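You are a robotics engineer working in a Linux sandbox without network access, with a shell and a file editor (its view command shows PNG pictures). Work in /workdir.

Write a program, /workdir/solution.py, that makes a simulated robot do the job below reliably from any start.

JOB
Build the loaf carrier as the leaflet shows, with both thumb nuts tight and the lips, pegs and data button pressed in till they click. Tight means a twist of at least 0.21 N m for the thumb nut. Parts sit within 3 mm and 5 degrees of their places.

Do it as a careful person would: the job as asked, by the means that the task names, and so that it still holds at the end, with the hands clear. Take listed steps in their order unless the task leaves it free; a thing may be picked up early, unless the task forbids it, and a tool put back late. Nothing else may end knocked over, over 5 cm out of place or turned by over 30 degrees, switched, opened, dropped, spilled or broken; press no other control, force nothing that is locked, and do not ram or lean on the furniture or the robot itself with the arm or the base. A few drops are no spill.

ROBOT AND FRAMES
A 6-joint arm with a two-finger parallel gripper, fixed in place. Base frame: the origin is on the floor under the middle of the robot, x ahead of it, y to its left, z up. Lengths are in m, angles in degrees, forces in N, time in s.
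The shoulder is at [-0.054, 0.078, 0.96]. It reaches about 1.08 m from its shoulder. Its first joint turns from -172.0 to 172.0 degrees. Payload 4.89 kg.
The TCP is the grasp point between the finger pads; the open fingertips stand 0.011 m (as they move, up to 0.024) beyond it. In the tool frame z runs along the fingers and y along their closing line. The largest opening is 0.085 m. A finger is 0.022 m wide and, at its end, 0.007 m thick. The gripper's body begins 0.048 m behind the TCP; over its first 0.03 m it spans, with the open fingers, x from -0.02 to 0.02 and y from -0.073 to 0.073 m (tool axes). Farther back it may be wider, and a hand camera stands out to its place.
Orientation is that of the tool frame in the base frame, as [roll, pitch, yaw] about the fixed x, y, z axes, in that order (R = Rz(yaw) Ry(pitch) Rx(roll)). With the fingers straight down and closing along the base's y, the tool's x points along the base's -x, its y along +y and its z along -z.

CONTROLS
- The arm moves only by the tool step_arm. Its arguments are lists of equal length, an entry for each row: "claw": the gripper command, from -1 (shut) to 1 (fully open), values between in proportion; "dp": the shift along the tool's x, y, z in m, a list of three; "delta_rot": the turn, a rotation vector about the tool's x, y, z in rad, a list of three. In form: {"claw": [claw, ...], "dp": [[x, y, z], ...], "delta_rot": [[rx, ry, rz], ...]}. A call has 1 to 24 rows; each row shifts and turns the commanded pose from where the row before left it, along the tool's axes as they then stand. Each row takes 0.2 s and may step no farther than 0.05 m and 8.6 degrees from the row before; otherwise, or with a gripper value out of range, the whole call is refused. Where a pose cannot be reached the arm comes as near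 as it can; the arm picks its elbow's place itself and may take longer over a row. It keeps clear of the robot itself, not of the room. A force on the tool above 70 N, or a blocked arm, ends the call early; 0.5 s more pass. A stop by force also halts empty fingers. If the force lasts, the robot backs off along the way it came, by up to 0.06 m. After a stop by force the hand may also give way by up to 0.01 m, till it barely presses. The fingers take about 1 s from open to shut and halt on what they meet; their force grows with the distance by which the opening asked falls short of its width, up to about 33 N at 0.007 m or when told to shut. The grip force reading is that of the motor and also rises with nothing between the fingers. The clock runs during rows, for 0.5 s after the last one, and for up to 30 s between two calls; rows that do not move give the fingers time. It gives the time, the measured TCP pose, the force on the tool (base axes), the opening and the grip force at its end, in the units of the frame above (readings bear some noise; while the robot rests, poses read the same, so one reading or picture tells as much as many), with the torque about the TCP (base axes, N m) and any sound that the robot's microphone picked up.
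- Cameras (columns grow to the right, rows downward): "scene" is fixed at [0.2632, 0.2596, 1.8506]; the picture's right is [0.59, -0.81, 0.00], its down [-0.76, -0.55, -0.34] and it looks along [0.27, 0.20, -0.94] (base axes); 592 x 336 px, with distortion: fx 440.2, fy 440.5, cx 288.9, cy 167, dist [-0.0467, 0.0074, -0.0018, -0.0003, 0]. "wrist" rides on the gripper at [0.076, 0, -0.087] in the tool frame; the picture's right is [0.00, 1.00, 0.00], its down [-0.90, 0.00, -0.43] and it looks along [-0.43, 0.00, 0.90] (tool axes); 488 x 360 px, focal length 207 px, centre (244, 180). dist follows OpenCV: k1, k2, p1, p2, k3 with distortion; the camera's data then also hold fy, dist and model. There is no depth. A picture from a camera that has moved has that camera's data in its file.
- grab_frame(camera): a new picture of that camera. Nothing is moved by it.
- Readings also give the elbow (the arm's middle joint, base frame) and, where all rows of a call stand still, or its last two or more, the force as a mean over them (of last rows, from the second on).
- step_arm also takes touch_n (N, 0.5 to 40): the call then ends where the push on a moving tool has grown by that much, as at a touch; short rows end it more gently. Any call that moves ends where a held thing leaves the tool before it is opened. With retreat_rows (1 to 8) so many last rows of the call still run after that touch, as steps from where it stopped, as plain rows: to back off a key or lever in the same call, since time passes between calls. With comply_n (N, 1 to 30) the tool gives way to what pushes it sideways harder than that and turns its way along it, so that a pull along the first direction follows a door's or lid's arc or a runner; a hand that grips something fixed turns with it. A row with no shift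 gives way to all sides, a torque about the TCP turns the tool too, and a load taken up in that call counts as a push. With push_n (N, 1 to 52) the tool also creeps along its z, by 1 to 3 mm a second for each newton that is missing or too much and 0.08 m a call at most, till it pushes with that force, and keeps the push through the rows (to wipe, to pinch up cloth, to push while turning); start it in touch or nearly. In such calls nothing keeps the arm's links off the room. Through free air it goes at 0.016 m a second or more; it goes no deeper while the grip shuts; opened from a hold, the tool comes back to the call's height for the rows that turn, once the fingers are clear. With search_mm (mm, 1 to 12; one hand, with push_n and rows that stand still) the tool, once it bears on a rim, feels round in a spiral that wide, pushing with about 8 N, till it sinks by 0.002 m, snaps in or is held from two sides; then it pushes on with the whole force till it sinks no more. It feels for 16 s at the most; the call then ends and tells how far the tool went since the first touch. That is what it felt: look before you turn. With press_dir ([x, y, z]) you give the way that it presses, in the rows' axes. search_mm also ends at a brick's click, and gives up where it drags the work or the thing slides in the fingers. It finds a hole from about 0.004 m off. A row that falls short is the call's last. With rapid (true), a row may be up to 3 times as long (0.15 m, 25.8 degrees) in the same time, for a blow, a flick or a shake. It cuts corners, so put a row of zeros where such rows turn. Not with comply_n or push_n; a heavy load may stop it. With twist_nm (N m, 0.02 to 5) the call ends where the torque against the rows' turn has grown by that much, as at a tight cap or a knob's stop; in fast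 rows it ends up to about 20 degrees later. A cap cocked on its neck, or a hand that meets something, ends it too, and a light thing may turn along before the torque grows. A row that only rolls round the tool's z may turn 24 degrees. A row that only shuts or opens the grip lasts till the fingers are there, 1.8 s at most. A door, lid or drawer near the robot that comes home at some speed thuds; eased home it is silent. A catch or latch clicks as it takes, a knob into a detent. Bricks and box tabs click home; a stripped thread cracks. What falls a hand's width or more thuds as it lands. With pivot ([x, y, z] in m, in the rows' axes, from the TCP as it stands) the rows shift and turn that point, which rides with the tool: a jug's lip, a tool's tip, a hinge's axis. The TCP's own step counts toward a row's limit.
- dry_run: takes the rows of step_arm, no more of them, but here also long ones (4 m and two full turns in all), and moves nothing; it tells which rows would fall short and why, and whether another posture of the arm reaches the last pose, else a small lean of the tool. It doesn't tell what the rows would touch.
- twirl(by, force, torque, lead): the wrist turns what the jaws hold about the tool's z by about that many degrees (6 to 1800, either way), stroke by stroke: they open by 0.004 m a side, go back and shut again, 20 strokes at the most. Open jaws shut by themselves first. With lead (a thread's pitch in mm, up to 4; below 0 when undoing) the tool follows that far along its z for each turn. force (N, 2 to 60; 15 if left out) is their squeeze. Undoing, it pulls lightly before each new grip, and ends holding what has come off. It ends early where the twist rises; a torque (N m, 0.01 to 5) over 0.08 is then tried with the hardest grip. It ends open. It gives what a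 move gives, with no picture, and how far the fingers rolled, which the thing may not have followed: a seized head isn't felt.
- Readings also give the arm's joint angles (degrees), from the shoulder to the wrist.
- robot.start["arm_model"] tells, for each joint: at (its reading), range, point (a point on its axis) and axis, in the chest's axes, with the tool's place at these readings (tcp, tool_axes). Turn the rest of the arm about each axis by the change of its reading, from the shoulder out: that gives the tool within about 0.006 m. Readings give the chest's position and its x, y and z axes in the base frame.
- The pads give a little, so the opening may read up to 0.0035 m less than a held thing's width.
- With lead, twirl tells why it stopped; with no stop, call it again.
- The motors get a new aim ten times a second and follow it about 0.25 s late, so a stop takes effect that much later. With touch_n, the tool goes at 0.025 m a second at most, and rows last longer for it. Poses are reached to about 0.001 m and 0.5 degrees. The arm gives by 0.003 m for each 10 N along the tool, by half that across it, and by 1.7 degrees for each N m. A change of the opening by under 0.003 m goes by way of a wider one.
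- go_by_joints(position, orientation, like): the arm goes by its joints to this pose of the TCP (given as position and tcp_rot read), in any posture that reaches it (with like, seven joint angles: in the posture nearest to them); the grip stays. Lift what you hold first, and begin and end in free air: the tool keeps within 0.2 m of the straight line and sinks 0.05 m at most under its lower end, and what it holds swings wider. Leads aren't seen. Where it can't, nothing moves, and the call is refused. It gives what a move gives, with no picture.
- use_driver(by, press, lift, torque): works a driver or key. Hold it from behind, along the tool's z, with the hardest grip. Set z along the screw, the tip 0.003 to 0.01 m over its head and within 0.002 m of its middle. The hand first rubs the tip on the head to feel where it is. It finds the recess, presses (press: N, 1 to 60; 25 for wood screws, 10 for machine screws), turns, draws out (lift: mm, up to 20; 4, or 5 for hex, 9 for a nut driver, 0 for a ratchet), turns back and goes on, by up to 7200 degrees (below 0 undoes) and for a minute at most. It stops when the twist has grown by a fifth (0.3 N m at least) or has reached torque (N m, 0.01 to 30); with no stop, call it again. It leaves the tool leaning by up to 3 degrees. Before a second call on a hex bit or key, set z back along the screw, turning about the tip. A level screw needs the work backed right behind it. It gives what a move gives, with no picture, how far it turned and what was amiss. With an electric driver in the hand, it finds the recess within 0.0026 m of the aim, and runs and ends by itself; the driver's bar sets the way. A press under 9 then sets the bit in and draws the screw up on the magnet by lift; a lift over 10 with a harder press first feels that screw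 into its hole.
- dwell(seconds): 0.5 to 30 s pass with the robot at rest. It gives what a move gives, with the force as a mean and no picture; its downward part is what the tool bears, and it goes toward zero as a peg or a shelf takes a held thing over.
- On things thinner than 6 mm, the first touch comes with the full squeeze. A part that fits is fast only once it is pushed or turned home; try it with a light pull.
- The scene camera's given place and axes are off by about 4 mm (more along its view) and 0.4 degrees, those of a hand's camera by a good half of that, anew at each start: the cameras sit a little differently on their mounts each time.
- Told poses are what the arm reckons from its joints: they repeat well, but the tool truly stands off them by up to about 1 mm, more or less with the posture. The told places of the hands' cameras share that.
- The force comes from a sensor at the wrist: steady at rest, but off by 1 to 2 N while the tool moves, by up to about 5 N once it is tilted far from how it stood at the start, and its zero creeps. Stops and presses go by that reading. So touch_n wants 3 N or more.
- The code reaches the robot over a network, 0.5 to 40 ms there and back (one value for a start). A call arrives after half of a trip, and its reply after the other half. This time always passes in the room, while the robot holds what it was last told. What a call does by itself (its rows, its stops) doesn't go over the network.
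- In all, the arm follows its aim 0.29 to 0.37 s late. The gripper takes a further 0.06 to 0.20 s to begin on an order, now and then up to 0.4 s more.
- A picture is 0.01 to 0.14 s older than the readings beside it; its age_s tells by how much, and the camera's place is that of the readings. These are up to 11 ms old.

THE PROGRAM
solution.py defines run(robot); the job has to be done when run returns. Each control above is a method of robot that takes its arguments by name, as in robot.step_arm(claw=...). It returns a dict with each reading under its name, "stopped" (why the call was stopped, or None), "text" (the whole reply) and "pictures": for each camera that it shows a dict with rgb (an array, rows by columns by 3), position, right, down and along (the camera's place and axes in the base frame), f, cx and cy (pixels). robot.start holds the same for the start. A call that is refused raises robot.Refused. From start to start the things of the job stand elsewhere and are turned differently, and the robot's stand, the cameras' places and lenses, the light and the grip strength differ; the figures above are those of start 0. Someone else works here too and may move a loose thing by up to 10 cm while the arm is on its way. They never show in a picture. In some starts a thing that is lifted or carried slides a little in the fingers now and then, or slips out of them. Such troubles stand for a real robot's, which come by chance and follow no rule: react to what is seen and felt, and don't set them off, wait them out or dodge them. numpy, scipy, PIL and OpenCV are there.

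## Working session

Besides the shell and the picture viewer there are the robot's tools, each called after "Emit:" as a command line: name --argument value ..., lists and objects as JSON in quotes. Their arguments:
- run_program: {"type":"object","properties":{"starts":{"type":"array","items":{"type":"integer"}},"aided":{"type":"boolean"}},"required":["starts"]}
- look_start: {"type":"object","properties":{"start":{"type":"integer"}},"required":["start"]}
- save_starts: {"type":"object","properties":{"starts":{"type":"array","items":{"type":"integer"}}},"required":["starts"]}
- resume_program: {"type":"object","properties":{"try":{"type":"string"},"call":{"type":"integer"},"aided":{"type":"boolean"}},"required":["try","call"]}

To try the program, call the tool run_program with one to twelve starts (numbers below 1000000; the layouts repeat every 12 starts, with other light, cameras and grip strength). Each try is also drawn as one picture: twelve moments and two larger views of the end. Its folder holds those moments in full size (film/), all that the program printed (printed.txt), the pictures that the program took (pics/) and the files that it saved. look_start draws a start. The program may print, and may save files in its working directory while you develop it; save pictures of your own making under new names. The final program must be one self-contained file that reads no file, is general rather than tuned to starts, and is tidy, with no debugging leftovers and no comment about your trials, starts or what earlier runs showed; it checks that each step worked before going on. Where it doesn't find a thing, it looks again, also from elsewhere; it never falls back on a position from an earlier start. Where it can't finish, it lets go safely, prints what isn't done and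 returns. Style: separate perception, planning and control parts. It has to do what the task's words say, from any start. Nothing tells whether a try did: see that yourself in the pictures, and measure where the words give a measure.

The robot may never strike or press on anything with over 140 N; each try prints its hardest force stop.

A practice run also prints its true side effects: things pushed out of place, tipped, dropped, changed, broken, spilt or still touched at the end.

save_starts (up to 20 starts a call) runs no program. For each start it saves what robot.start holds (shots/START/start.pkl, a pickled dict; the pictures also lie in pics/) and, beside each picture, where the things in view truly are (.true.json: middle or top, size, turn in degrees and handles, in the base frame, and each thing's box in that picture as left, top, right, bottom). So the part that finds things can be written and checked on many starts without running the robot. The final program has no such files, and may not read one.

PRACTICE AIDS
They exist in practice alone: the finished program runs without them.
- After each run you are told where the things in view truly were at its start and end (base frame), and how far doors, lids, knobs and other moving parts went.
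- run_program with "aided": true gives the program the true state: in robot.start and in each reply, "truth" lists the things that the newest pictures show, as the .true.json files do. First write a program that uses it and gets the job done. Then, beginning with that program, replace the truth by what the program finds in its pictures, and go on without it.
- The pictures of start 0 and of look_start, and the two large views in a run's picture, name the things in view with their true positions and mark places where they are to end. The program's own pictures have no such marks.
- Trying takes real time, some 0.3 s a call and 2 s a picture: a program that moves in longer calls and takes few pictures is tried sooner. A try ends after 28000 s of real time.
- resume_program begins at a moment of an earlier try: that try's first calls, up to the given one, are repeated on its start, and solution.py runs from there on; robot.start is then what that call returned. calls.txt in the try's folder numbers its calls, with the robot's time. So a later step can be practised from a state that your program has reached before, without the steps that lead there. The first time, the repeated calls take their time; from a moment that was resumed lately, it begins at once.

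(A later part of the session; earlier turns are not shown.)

```bash
cd /workdir && wc -l src/* && cat build.sh && cat src/00_head.py src/10_geometry.py src/20_parts.py
```

```text
    13 src/00_head.py
   267 src/10_geometry.py
   238 src/20_parts.py
   318 src/30_fit.py
   351 src/40_find.py
   265 src/45_scene.py
   205 src/50_reach.py
   230 src/60_grasps.py
   194 src/65_strategy.py
   108 src/70_arm.py
   390 src/75_hand.py
   233 src/80_job.py
     8 src/90_run.py
  2820 total
#!/bin/sh
cd /workdir
cat src/[0-8]*.py > core.py
cat src/[0-8]*.py ${1:-src/90_run.py} > solution.py
"""Builds the loaf carrier."""

import copy
import itertools
from collections import namedtuple
from functools import cached_property, lru_cache

import cv2
import numpy as np
from scipy import ndimage
from scipy.spatial import cKDTree
from scipy.spatial.transform import Rotation

# ======================================================================
# Geometry: frames and solids
# ======================================================================

X, Y, Z = np.eye(3)


def unit(v):
    v = np.asarray(v, float)
    return v / np.maximum(np.linalg.norm(v, axis=-1, keepdims=True), 1e-12)


def turn(axis, degrees):
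    return Rotation.from_rotvec(unit(axis) * np.radians(degrees)).as_matrix()


def pose(p=(0, 0, 0), R=None):
    T = np.eye(4)
    T[:3, 3] = p
    if R is not None:
        T[:3, :3] = R
    return T


def inverse(T):
    return pose(-T[:3, :3].T @ T[:3, 3], T[:3, :3].T)


def apply(T, points):
    return np.asarray(points, float) @ T[:3, :3].T + T[:3, 3]


def shifted(T, by):
    return pose(T[:3, 3] + by, T[:3, :3])


def turned(T, axis, degrees, about=None):
    """T turned about an axis through a point (its own origin by default)."""
    about = T[:3, 3] if about is None else np.asarray(about, float)
    R = turn(axis, degrees)
    return pose(about + R @ (T[:3, 3] - about), R @ T[:3, :3])


def angle_between(a, b):
    return float(np.degrees(np.arccos(np.clip(unit(a) @ unit(b), -1, 1))))


def rotation_between(a, b):
    """The smallest rotation that takes direction a to direction b."""
    axis = np.cross(unit(a), unit(b))
    if np.linalg.norm(axis) < 1e-9:
        axis = np.cross(a, X if abs(unit(a)[0]) < 0.9 else Z)
    return turn(axis, angle_between(a, b))


def gap(A, B):
    """Distance (m) and angle (degrees) between two poses."""
    angle = Rotation.from_matrix(A[:3, :3].T @ B[:3, :3]).magnitude()
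    return float(np.linalg.norm(A[:3, 3] - B[:3, 3])), float(np.degrees(angle))


def blend(A, B, s):
    spin = Rotation.from_matrix(A[:3, :3].T @ B[:3, :3]).as_rotvec()
    return pose(A[:3, 3] + s * (B[:3, 3] - A[:3, 3]),
                A[:3, :3] @ Rotation.from_rotvec(s * spin).as_matrix())


def heading(v):
    return float(np.degrees(np.arctan2(v[1], v[0])))


def tilt(T):
    return angle_between(T[:3, 2], Z)


def wrap(degrees, period=360.0):
    return (degrees + period / 2) % period - period / 2


class Solids:
    """A set of boxes and upright cylinders, each in a frame of its own."""

    def __init__(self, frames=(), halves=(), rounds=()):
        self.frames = np.array(frames, float).reshape(-1, 4, 4)
        self.halves = np.array(halves, float).reshape(-1, 3)
        self.rounds = np.array(rounds, bool).reshape(-1)

    def __len__(self):
        return len(self.rounds)

    @staticmethod
    def join(sets):
        sets = list(sets) or [Solids()]
        return Solids(np.concatenate([s.frames for s in sets]),
                      np.concatenate([s.halves for s in sets]),
                      np.concatenate([s.rounds for s in sets]))

    def moved(self, T):
        return Solids(T @ self.frames, self.halves, self.rounds)

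    def grown(self, by):
        return Solids(self.frames, np.maximum(self.halves + by, 1e-5), self.rounds)

    def subset(self, keep):
        return Solids(self.frames[keep], self.halves[keep], self.rounds[keep])

    def near(self, point, radius):
        return self.subset(self.distances([point])[:, 0] < radius)

    def _local(self, points):
        offsets = np.asarray(points, float)[None] - self.frames[:, None, :3, 3]
        return offsets @ self.frames[:, :3, :3]

    def distances(self, points):
        """Signed distance from each solid (rows) to each point (columns)."""
        q = np.abs(self._local(points))
        d = q - self.halves[:, None]
        r = self.rounds
        d[r, :, 0] = np.hypot(q[r, :, 0], q[r, :, 1]) - self.halves[r, None, 0]
        d[r, :, 1] = -1.0
        outside = np.maximum(d, 0)
        return np.sqrt(np.einsum('spk,spk->sp', outside, outside)) + np.minimum(d.max(axis=2), 0)

    def distance(self, points):
        if not len(self):
            return np.full(len(points), 1.0)
        return self.distances(points).min(axis=0)

    def hide(self, eye, points):
        """Tells for each point whether a solid lies between it and the eye."""
        if not len(self) or not len(points):
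            return np.zeros(len(points), bool)
        o = self._local([eye])
        d = self._local(points) - o
        d[np.abs(d) < 1e-12] = 1e-12
        h = self.halves[:, None]
        a, b = (-h - o) / d, (h - o) / d
        enter, leave = np.minimum(a, b), np.maximum(a, b)
        r = self.rounds
        qa = (d[r, :, :2] ** 2).sum(axis=2)
        qb = (d[r, :, :2] * o[r, :, :2]).sum(axis=2)
        qc = (o[r, :, :2] ** 2).sum(axis=2) - h[r, :, 0] ** 2
        disc = qb ** 2 - qa * qc
        root = np.sqrt(np.maximum(disc, 0))
        enter[r, :, 0] = np.where(disc > 0, (-qb - root) / qa, 2.0)
        leave[r, :, 0] = (-qb + root) / qa
        enter, leave = enter.max(axis=2), leave.min(axis=2)
        return ((enter < leave) & (enter < 1) & (leave > 0)).any(axis=0)

    def skin(self, spacing):
        """Points spread over the surfaces."""
        out = []
        for T, h, is_round in zip(self.frames, self.halves, self.rounds):
            ticks = [np.linspace(-e, e, int(np.ceil(2 * e / spacing)) + 1) for e in h]
            grid = np.stack(np.meshgrid(*ticks, indexing='ij'), -1).reshape(-1, 3)
            grid = grid[(np.abs(np.abs(grid) - h) < 1e-9).any(axis=1)]
            if is_round:
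                reach = np.abs(grid[:, :2]).max(axis=1, keepdims=True)
                grid[:, :2] = unit(grid[:, :2]) * reach
            out.append(apply(T, grid))
        return np.concatenate(out)


class Shape:
    """A rigid part: solids for contact and occlusion, edges for fitting it to pictures."""

    SPACING = 0.003

    def __init__(self):
        self.solids = Solids()
        self.points = np.zeros((0, 3))
        self.tangents = np.zeros((0, 3))
        self.inward = np.zeros((0, 3))      # on a hole's rim: the way into the hole
        self.tubes = []

    def _edges(self, points, tangents, inward=0.0):
        self.points = np.vstack([self.points, points])
        self.tangents = np.vstack([self.tangents, np.broadcast_to(tangents, points.shape)])
        self.inward = np.vstack([self.inward, np.broadcast_to(inward, points.shape)])
        return self

    def solid(self, T, half, is_round=False):
        self.solids = Solids.join([self.solids, Solids([T], [half], [is_round])])
        return self

    def block(self, low, high):
        low, high = np.array(low, float), np.array(high, float)
        return self.solid(pose((low + high) / 2), np.abs(high - low) / 2)

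    def line(self, a, b, spacing=None):
        a, b = np.array(a, float), np.array(b, float)
        n = max(2, int(round(np.linalg.norm(b - a) / (spacing or self.SPACING))))
        s = (np.arange(n) + 1.0) / (n + 1)
        return self._edges(a + s[:, None] * (b - a), unit(b - a))

    def loop(self, corners, spacing=None):
        for a, b in zip(corners, np.roll(corners, -1, axis=0)):
            self.line(a, b, spacing)
        return self

    def prism(self, corners, depth, spacing=None):
        corners = np.array(corners, float)
        self.loop(corners, spacing).loop(corners + depth, spacing)
        for c in corners:
            self.line(c, c + depth, spacing)
        return self

    def box(self, low, high, spacing=None):
        (a, b, c), (d, e, f) = low, high
        self.prism([(a, b, c), (d, b, c), (d, e, c), (a, e, c)], (0, 0, f - c), spacing)
        return self.block(low, high)

    def circle(self, x, y, z, r, hole=False):
        n = int(np.clip(2 * np.pi * r / 0.002, 14, 40))
        a = (np.arange(n) + 0.5) * 2 * np.pi / n
        out = np.stack([np.cos(a), np.sin(a), 0 * a], 1)
        return self._edges((x, y, z) + r * out, np.cross(Z, out), -out if hole else 0.0)

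    def hole(self, x, y, z, r):
        return self.circle(x, y, z, r, hole=True)

    def cylinder(self, x, y, z0, z1, r, rims=(True, True)):
        for z, shown in zip((z0, z1), rims):
            if shown:
                self.circle(x, y, z, r)
        self.tubes.append((x, y, z0, z1, r))
        return self.solid(pose((x, y, (z0 + z1) / 2)), (r, r, (z1 - z0) / 2), True)

    def add(self, other, T):
        """Takes in another shape that stands upright at T."""
        self.solids = Solids.join([self.solids, other.solids.moved(T)])
        self.tubes += [(*apply(T, (x, y, z0)), z1 + T[2, 3], r) for x, y, z0, z1, r in other.tubes]
        R = T[:3, :3].T
        return self._edges(apply(T, other.points), other.tangents @ R, other.inward @ R)

    @cached_property
    def skin(self):
        return self.solids.skin(0.005)

    @cached_property
    def middle(self):
        return np.mean(self.extent(np.eye(3)), axis=0)

    def extent(self, R):
        """The lowest and highest coordinates of the shape, turned by R."""
        points = self.skin @ R.T
        return points.min(axis=0), points.max(axis=0)

    def outline(self, eye):
        """Edge points, tangents and hole directions as seen from an eye in the part's frame."""
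        points, tangents, inward = [self.points], [self.tangents], [self.inward]
        for x, y, z0, z1, r in self.tubes:
            away = eye[:2] - (x, y)
            far = np.linalg.norm(away)
            if far < 1.5 * r:
                continue
            n = max(2, int(round((z1 - z0) / self.SPACING)))
            heights = z0 + (z1 - z0) * (np.arange(n) + 1.0) / (n + 1)
            for side in (-1, 1):
                a = np.arctan2(away[1], away[0]) + side * np.arccos(r / far)
                points.append(np.stack([np.full(n, x + r * np.cos(a)),
                                        np.full(n, y + r * np.sin(a)), heights], 1))
                tangents.append(np.tile(Z, (n, 1)))
                inward.append(np.zeros((n, 3)))
        return np.vstack(points), np.vstack(tangents), np.vstack(inward)


# ======================================================================
# Parts: their shapes and their places on the carrier floor
# ======================================================================
# The floor's frame lies in the middle of its top face, x toward the fence, z up.

BENCH_Z = 0.74
PLATE = 0.016                       # thickness of the floor and of the racks
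REST_HEIGHT = 0.012
FENCE_X, LIP_X, SLOT_X, DOWEL_X = 0.046, -0.057, -0.004, -0.044
END_Y, SLOT_Y, LIP_Y, PIN_Y = 0.196, 0.064, 0.128, 0.034
ROD_YS = (0.16, 0.096, 0.032, -0.032, -0.096, -0.16)
RAIL_Z, RAIL_TOP, TIE_TOP = 0.116, 0.124, 0.141
PIN_HEIGHT, DOWEL_HEIGHT, TIP_LENGTH, STUB = 0.011, 0.016, 0.011, 0.007
NUT_BOSS, NUT_HEIGHT = 0.007, 0.019
PITCH = 1.25                        # mm


def floor_shape():
    s = Shape().box((-0.066, -0.204, -PLATE), (0.066, 0.204, 0), 0.006)
    for y in ROD_YS:
        s.hole(FENCE_X, y, 0, 0.0042)
    for side in (-1, 1):
        s.loop([(SLOT_X + a * 0.0254, side * SLOT_Y + b * 0.0054, 0)
                for a, b in ((-1, -1), (1, -1), (1, 1), (-1, 1))])
        s.cylinder(FENCE_X, side * END_Y, 0, TIE_TOP, 0.004, rims=(False, True))
        s.cylinder(DOWEL_X, side * END_Y, 0, DOWEL_HEIGHT, 0.003, rims=(False, True))
        for y in (-LIP_Y, 0, LIP_Y):
            s.cylinder(LIP_X, y + side * PIN_Y, 0, PIN_HEIGHT, 0.0025, rims=(False, False))
    return s


def lip_shape():
    s = Shape().box((-0.007, -0.048, 0), (0.007, 0.048, 0.016))
    for y, z in itertools.product((-PIN_Y, PIN_Y), (0, 0.016)):
        s.hole(0, y, z, 0.0027)
    return s


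def divider_shape():
    half = [(0.025, -0.011), (0.025, 0), (0.04, 0), (0.04, 0.062), (0.028, 0.074)]
    corners = half + [(-x, z) for x, z in reversed(half)]
    s = Shape().prism([(x, -0.005, z) for x, z in corners], (0, 0.01, 0))
    s.block((-0.04, -0.005, 0), (0.04, 0.005, 0.062))
    s.block((-0.028, -0.005, -0.0), (0.028, 0.005, 0.074))
    s.block((-0.025, -0.005, -0.011), (0.025, 0.005, 0.001))
    for side in (-1, 1):
        s.solid(pose((side * 0.028, 0, 0.062), turn(Y, 45)), (0.00848, 0.005, 0.00848))
    return s


def end_plate_shape():
    corners = [(-0.066, 0), (0.066, 0), (0.066, 0.116), (-0.022, 0.116), (-0.022, 0.076),
               (-0.066, 0.076)]
    s = Shape().prism([(x, -0.008, z) for x, z in corners], (0, 0.016, 0))
    s.block((-0.066, -0.008, 0), (0.066, 0.008, 0.076))
    s.block((-0.022, -0.008, 0), (0.066, 0.008, 0.116))
    for z in (0, 0.116):
        s.hole(FENCE_X, 0, z, 0.0044)
    for z in (0, 0.076):
        s.hole(DOWEL_X, 0, z, 0.0034)
    return s


def rod_shape():
    s = Shape().cylinder(0, 0, 0, RAIL_Z, 0.006)
    s.cylinder(0, 0, RAIL_Z, RAIL_Z + 0.007, 0.004, rims=(True, False))
    s.cylinder(0, 0, -0.007, 0, 0.004, rims=(False, True))
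    for z in (-TIP_LENGTH, RAIL_Z + TIP_LENGTH):
        s.circle(0, 0, z, 0.002)
    return s.solid(pose((0, 0, RAIL_Z / 2)), (0.002, 0.002, RAIL_Z / 2 + TIP_LENGTH), True)


def rail_shape():
    s = Shape().box((-0.02, -0.204, 0), (0.02, 0.204, 0.008), 0.006)
    holes = [(y, 0.00465) for y in ROD_YS + (-END_Y, END_Y)]
    for y, r in holes + [(-SLOT_Y, 0.00415), (SLOT_Y, 0.00415), (0, 0.00565)]:
        s.hole(0, y, 0.008, r)
    return s


def nut_shape():
    s = Shape().cylinder(0, 0, NUT_BOSS, NUT_HEIGHT, 0.0158)
    s.cylinder(0, 0, 0, NUT_BOSS + 0.001, 0.008, rims=(True, False))
    return s.hole(0, 0, NUT_HEIGHT, 0.0039).hole(0, 0, 0, 0.0039)


def peg_shape():
    s = Shape().cylinder(0, 0, -STUB, 0.001, 0.003, rims=(False, False))
    s.cylinder(0, 0, 0, 0.004, 0.01).cylinder(0, 0, 0.003, 0.015, 0.0064, rims=(False, False))
    s.cylinder(0, 0, 0.014, 0.025, 0.01).circle(0, 0, 0.028, 0.007)
    return s.solid(pose((0, 0, 0.0265)), (0.007, 0.007, 0.0015), True)


def button_shape():
    s = Shape().cylinder(0, 0, -STUB, 0.001, 0.0045, rims=(False, False))
    s.cylinder(0, 0, 0, 0.0143, 0.012).circle(0, 0, 0.016, 0.0105)
    return s.solid(pose((0, 0, 0.015)), (0.0105, 0.0105, 0.001), True)


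def plate_rack_shape():
    return Shape().box((-0.152, -0.075, -PLATE), (0.152, 0.075, 0), 0.006)


def rod_rack_shape():
    s = Shape().box((-0.13, -0.082, -PLATE), (0.13, 0.082, 0), 0.006)
    return s.hole(-0.03, -0.058, 0, 0.0042).hole(-0.03, 0, 0, 0.0057).hole(-0.03, 0.058, 0, 0.0042)


def rest_shape():
    s = Shape().block((-0.006, -0.125, -0.012), (0.006, 0.125, -0.004))
    for y in (-0.128, 0.128):
        s.box((-0.031, y - 0.005, -0.012), (0.031, y + 0.005, 0))
    return s


def leaflet_shape():
    """The leaflet leans back on a stand; the frame lies in the middle of its lower edge."""
    lean = turn(Y, 30)
    s = Shape().loop([lean @ (0, y, z) for y, z in
                      ((-0.21, 0), (0.21, 0), (0.21, 0.297), (-0.21, 0.297))], 0.01)
    s.solid(pose(lean @ (0.003, 0, 0.1485), lean), (0.003, 0.21, 0.1485))
    return s.block((0.008, -0.21, 0), (0.16, 0.21, 0.005))


SHAPES = {'floor': floor_shape(), 'lip': lip_shape(), 'divider': divider_shape(),
          'end plate': end_plate_shape(), 'rod': rod_shape(), 'rail': rail_shape(),
          'nut': nut_shape(), 'peg': peg_shape(), 'button': button_shape(),
          'plate rack': plate_rack_shape(), 'rod rack': rod_rack_shape(),
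          'rest': rest_shape(), 'leaflet': leaflet_shape()}

BENCH = Shape().block((-1, -2, BENCH_Z - 0.5), (2, 2, BENCH_Z)).solids

STOCK = {'plate rack': [(kind, (x, y, z)) for kind, x, z in
                        (('divider', -0.096, 0), ('end plate', 0.074, -0.012)) for y in (-0.04, 0.04)],
         'rod rack': [('rod', (x, y, 0)) for x in (0.045, 0.105) for y in (-0.058, 0, 0.058)]}
SLOTS = {'plate rack': STOCK['plate rack'] + [('end plate', (-0.078, 0, 0))],
         'rod rack': STOCK['rod rack'] + [('peg', (-0.03, -0.058, 0)), ('peg', (-0.03, 0.058, 0)),
                                          ('button', (-0.03, 0, 0))]}

PLACES = {'lip': [(LIP_X, y, 0) for y in (LIP_Y, 0, -LIP_Y)],
          'divider': [(SLOT_X, y, 0) for y in (SLOT_Y, -SLOT_Y)],
          'end plate': [(0, y, 0) for y in (END_Y, -END_Y)],
          'rod': [(FENCE_X, y, 0) for y in ROD_YS],
          'rail': [(FENCE_X, 0, RAIL_Z)],
          'nut': [(FENCE_X, y, RAIL_TOP) for y in (END_Y, -END_Y)],
          'button': [(FENCE_X, 0, RAIL_TOP)],
          'peg': [(FENCE_X, y, RAIL_TOP) for y in (SLOT_Y, -SLOT_Y)]}

# The height above its place at which a part first meets what it goes into or over.
ENTRY = {'lip': PIN_HEIGHT, 'divider': 0.011, 'end plate': TIE_TOP, 'rod': TIP_LENGTH,
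         'rail': TIE_TOP - RAIL_Z, 'nut': TIE_TOP - RAIL_TOP, 'peg': STUB, 'button': STUB}

STUBBY = ('nut', 'peg', 'button')
ROUND = ('rod',) + STUBBY
SNAPS = ('lip', 'peg', 'button')

# The ways in which a part can rest, as the upward direction in its own frame. They are
# ranked by the number of quarter turns in the hand that it takes to set the part upright.
RESTS = {'lip': [(Z, 0), (Y, 1), (-Y, 1), (X, 2)],
         'divider': [(Z, 0), (Y, 1)],
         'end plate': [(Z, 0), (-X, 1), (Y, 2), (-Y, 2)],
         'rod': [(X, 1)],
         'rail': [(Z, 0)],
         'nut': [(Z, 0), (X, 1), (-X, 1), (-Z, 2)],
         'peg': [(Z, 0), (X, 1), (-X, 1), (-Z, 2)],
         'button': [(Z, 0), (X, 1), (-X, 1), (-Z, 2)]}


def resting(kind, up, point, yaw=0.0, level=BENCH_Z):
    """The pose of a part that rests on a level, with its middle over a point."""
    shape, R = SHAPES[kind], turn(Z, yaw) @ rotation_between(up, Z)
    middle = R @ shape.middle
    return pose((point[0] - middle[0], point[1] - middle[1], level - shape.extent(R)[0][2]), R)


# ---- the hand, in the tool frame --------------------------------------

FULL_OPENING = 0.085
CAMERA_AT = np.array([0.076, 0, -0.087])


def fingertip_z(opening):
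    """How far the fingertips stand beyond the TCP; the linkage swings them on an arc."""
    return 0.011 + np.sqrt(0.0575 ** 2 - (opening / 2 - 0.0057) ** 2) - 0.044


def _bar(shape, a, b, half_x, half_thickness):
    """A flat link between two (y, z) points."""
    a, b = np.array((0, *a)), np.array((0, *b))
    along = unit(b - a)
    shape.solid(pose((a + b) / 2, np.stack([X, np.cross(along, X), along], 1)),
                (half_x, half_thickness, np.linalg.norm(b - a) / 2))


@lru_cache(maxsize=64)
def finger_solids(opening):
    s, tip, y = Shape(), fingertip_z(opening), opening / 2
    shut = 1 - opening / FULL_OPENING
    crank = (0.063 - 0.005 * shut ** 2, -0.088 + 0.024 * shut)
    for k in (-1, 1):
        s.block((-0.011, k * y, tip - 0.0375), (0.011, k * (y + 0.0075), tip))
        s.block((-0.008, k * (y + 0.004), tip - 0.045), (0.008, k * (y + 0.0135), tip - 0.007))
        s.block((-0.014, k * (y + 0.002), tip - 0.055), (0.014, k * (y + 0.031), tip - 0.04))
        _bar(s, (k * 0.013, -0.077), (k * (y + 0.008), tip - 0.044), 0.02, 0.007)
        _bar(s, (k * crank[0], crank[1] - 0.004), (k * (y + 0.025), tip - 0.045), 0.014, 0.007)
        _bar(s, (k * 0.03, -0.083), (k * crank[0], crank[1]), 0.014, 0.008)
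    return s.solids


def pads_shape():
    """The edges of the fully open pads that the hand's camera sees."""
    s = Shape()
    for k in (-1, 1):
        face, inner, outer = k * 0.0427, k * 0.044, k * 0.04923
        s.line((0.011, inner, -0.0265), (0.011, inner, 0.007), 0.005)
        s.line((0.011, outer, -0.0265), (0.011, outer, -0.003), 0.005)
        s.line((0.011, inner, -0.0265), (0.011, outer, -0.0265), 0.002)
        s.line((-0.011, face, -0.0265), (-0.011, face, 0.007), 0.005)
        s.line((-0.008, face, 0.011), (0.008, face, 0.011), 0.004)
    return s


def palm_solids():
    s = Shape().solid(pose((0, 0, -0.125)), (0.038, 0.038, 0.03), True)
    s.block((-0.031, -0.042, -0.1), (0.031, 0.042, -0.07))
    s.block((-0.02, -0.028, -0.075), (0.02, 0.028, -0.047))
    return s.solids


def camera_solids():
    R = turn(Y, -25.5)
    s = Shape().solid(pose((0.0825, 0, -0.1), R), (0.015, 0.022, 0.015))
    return s.solid(pose((0.058, 0, -0.114), R), (0.025, 0.012, 0.005)).solids


PADS, PALM, CAMERA_BODY = pads_shape(), palm_solids(), camera_solids()
```

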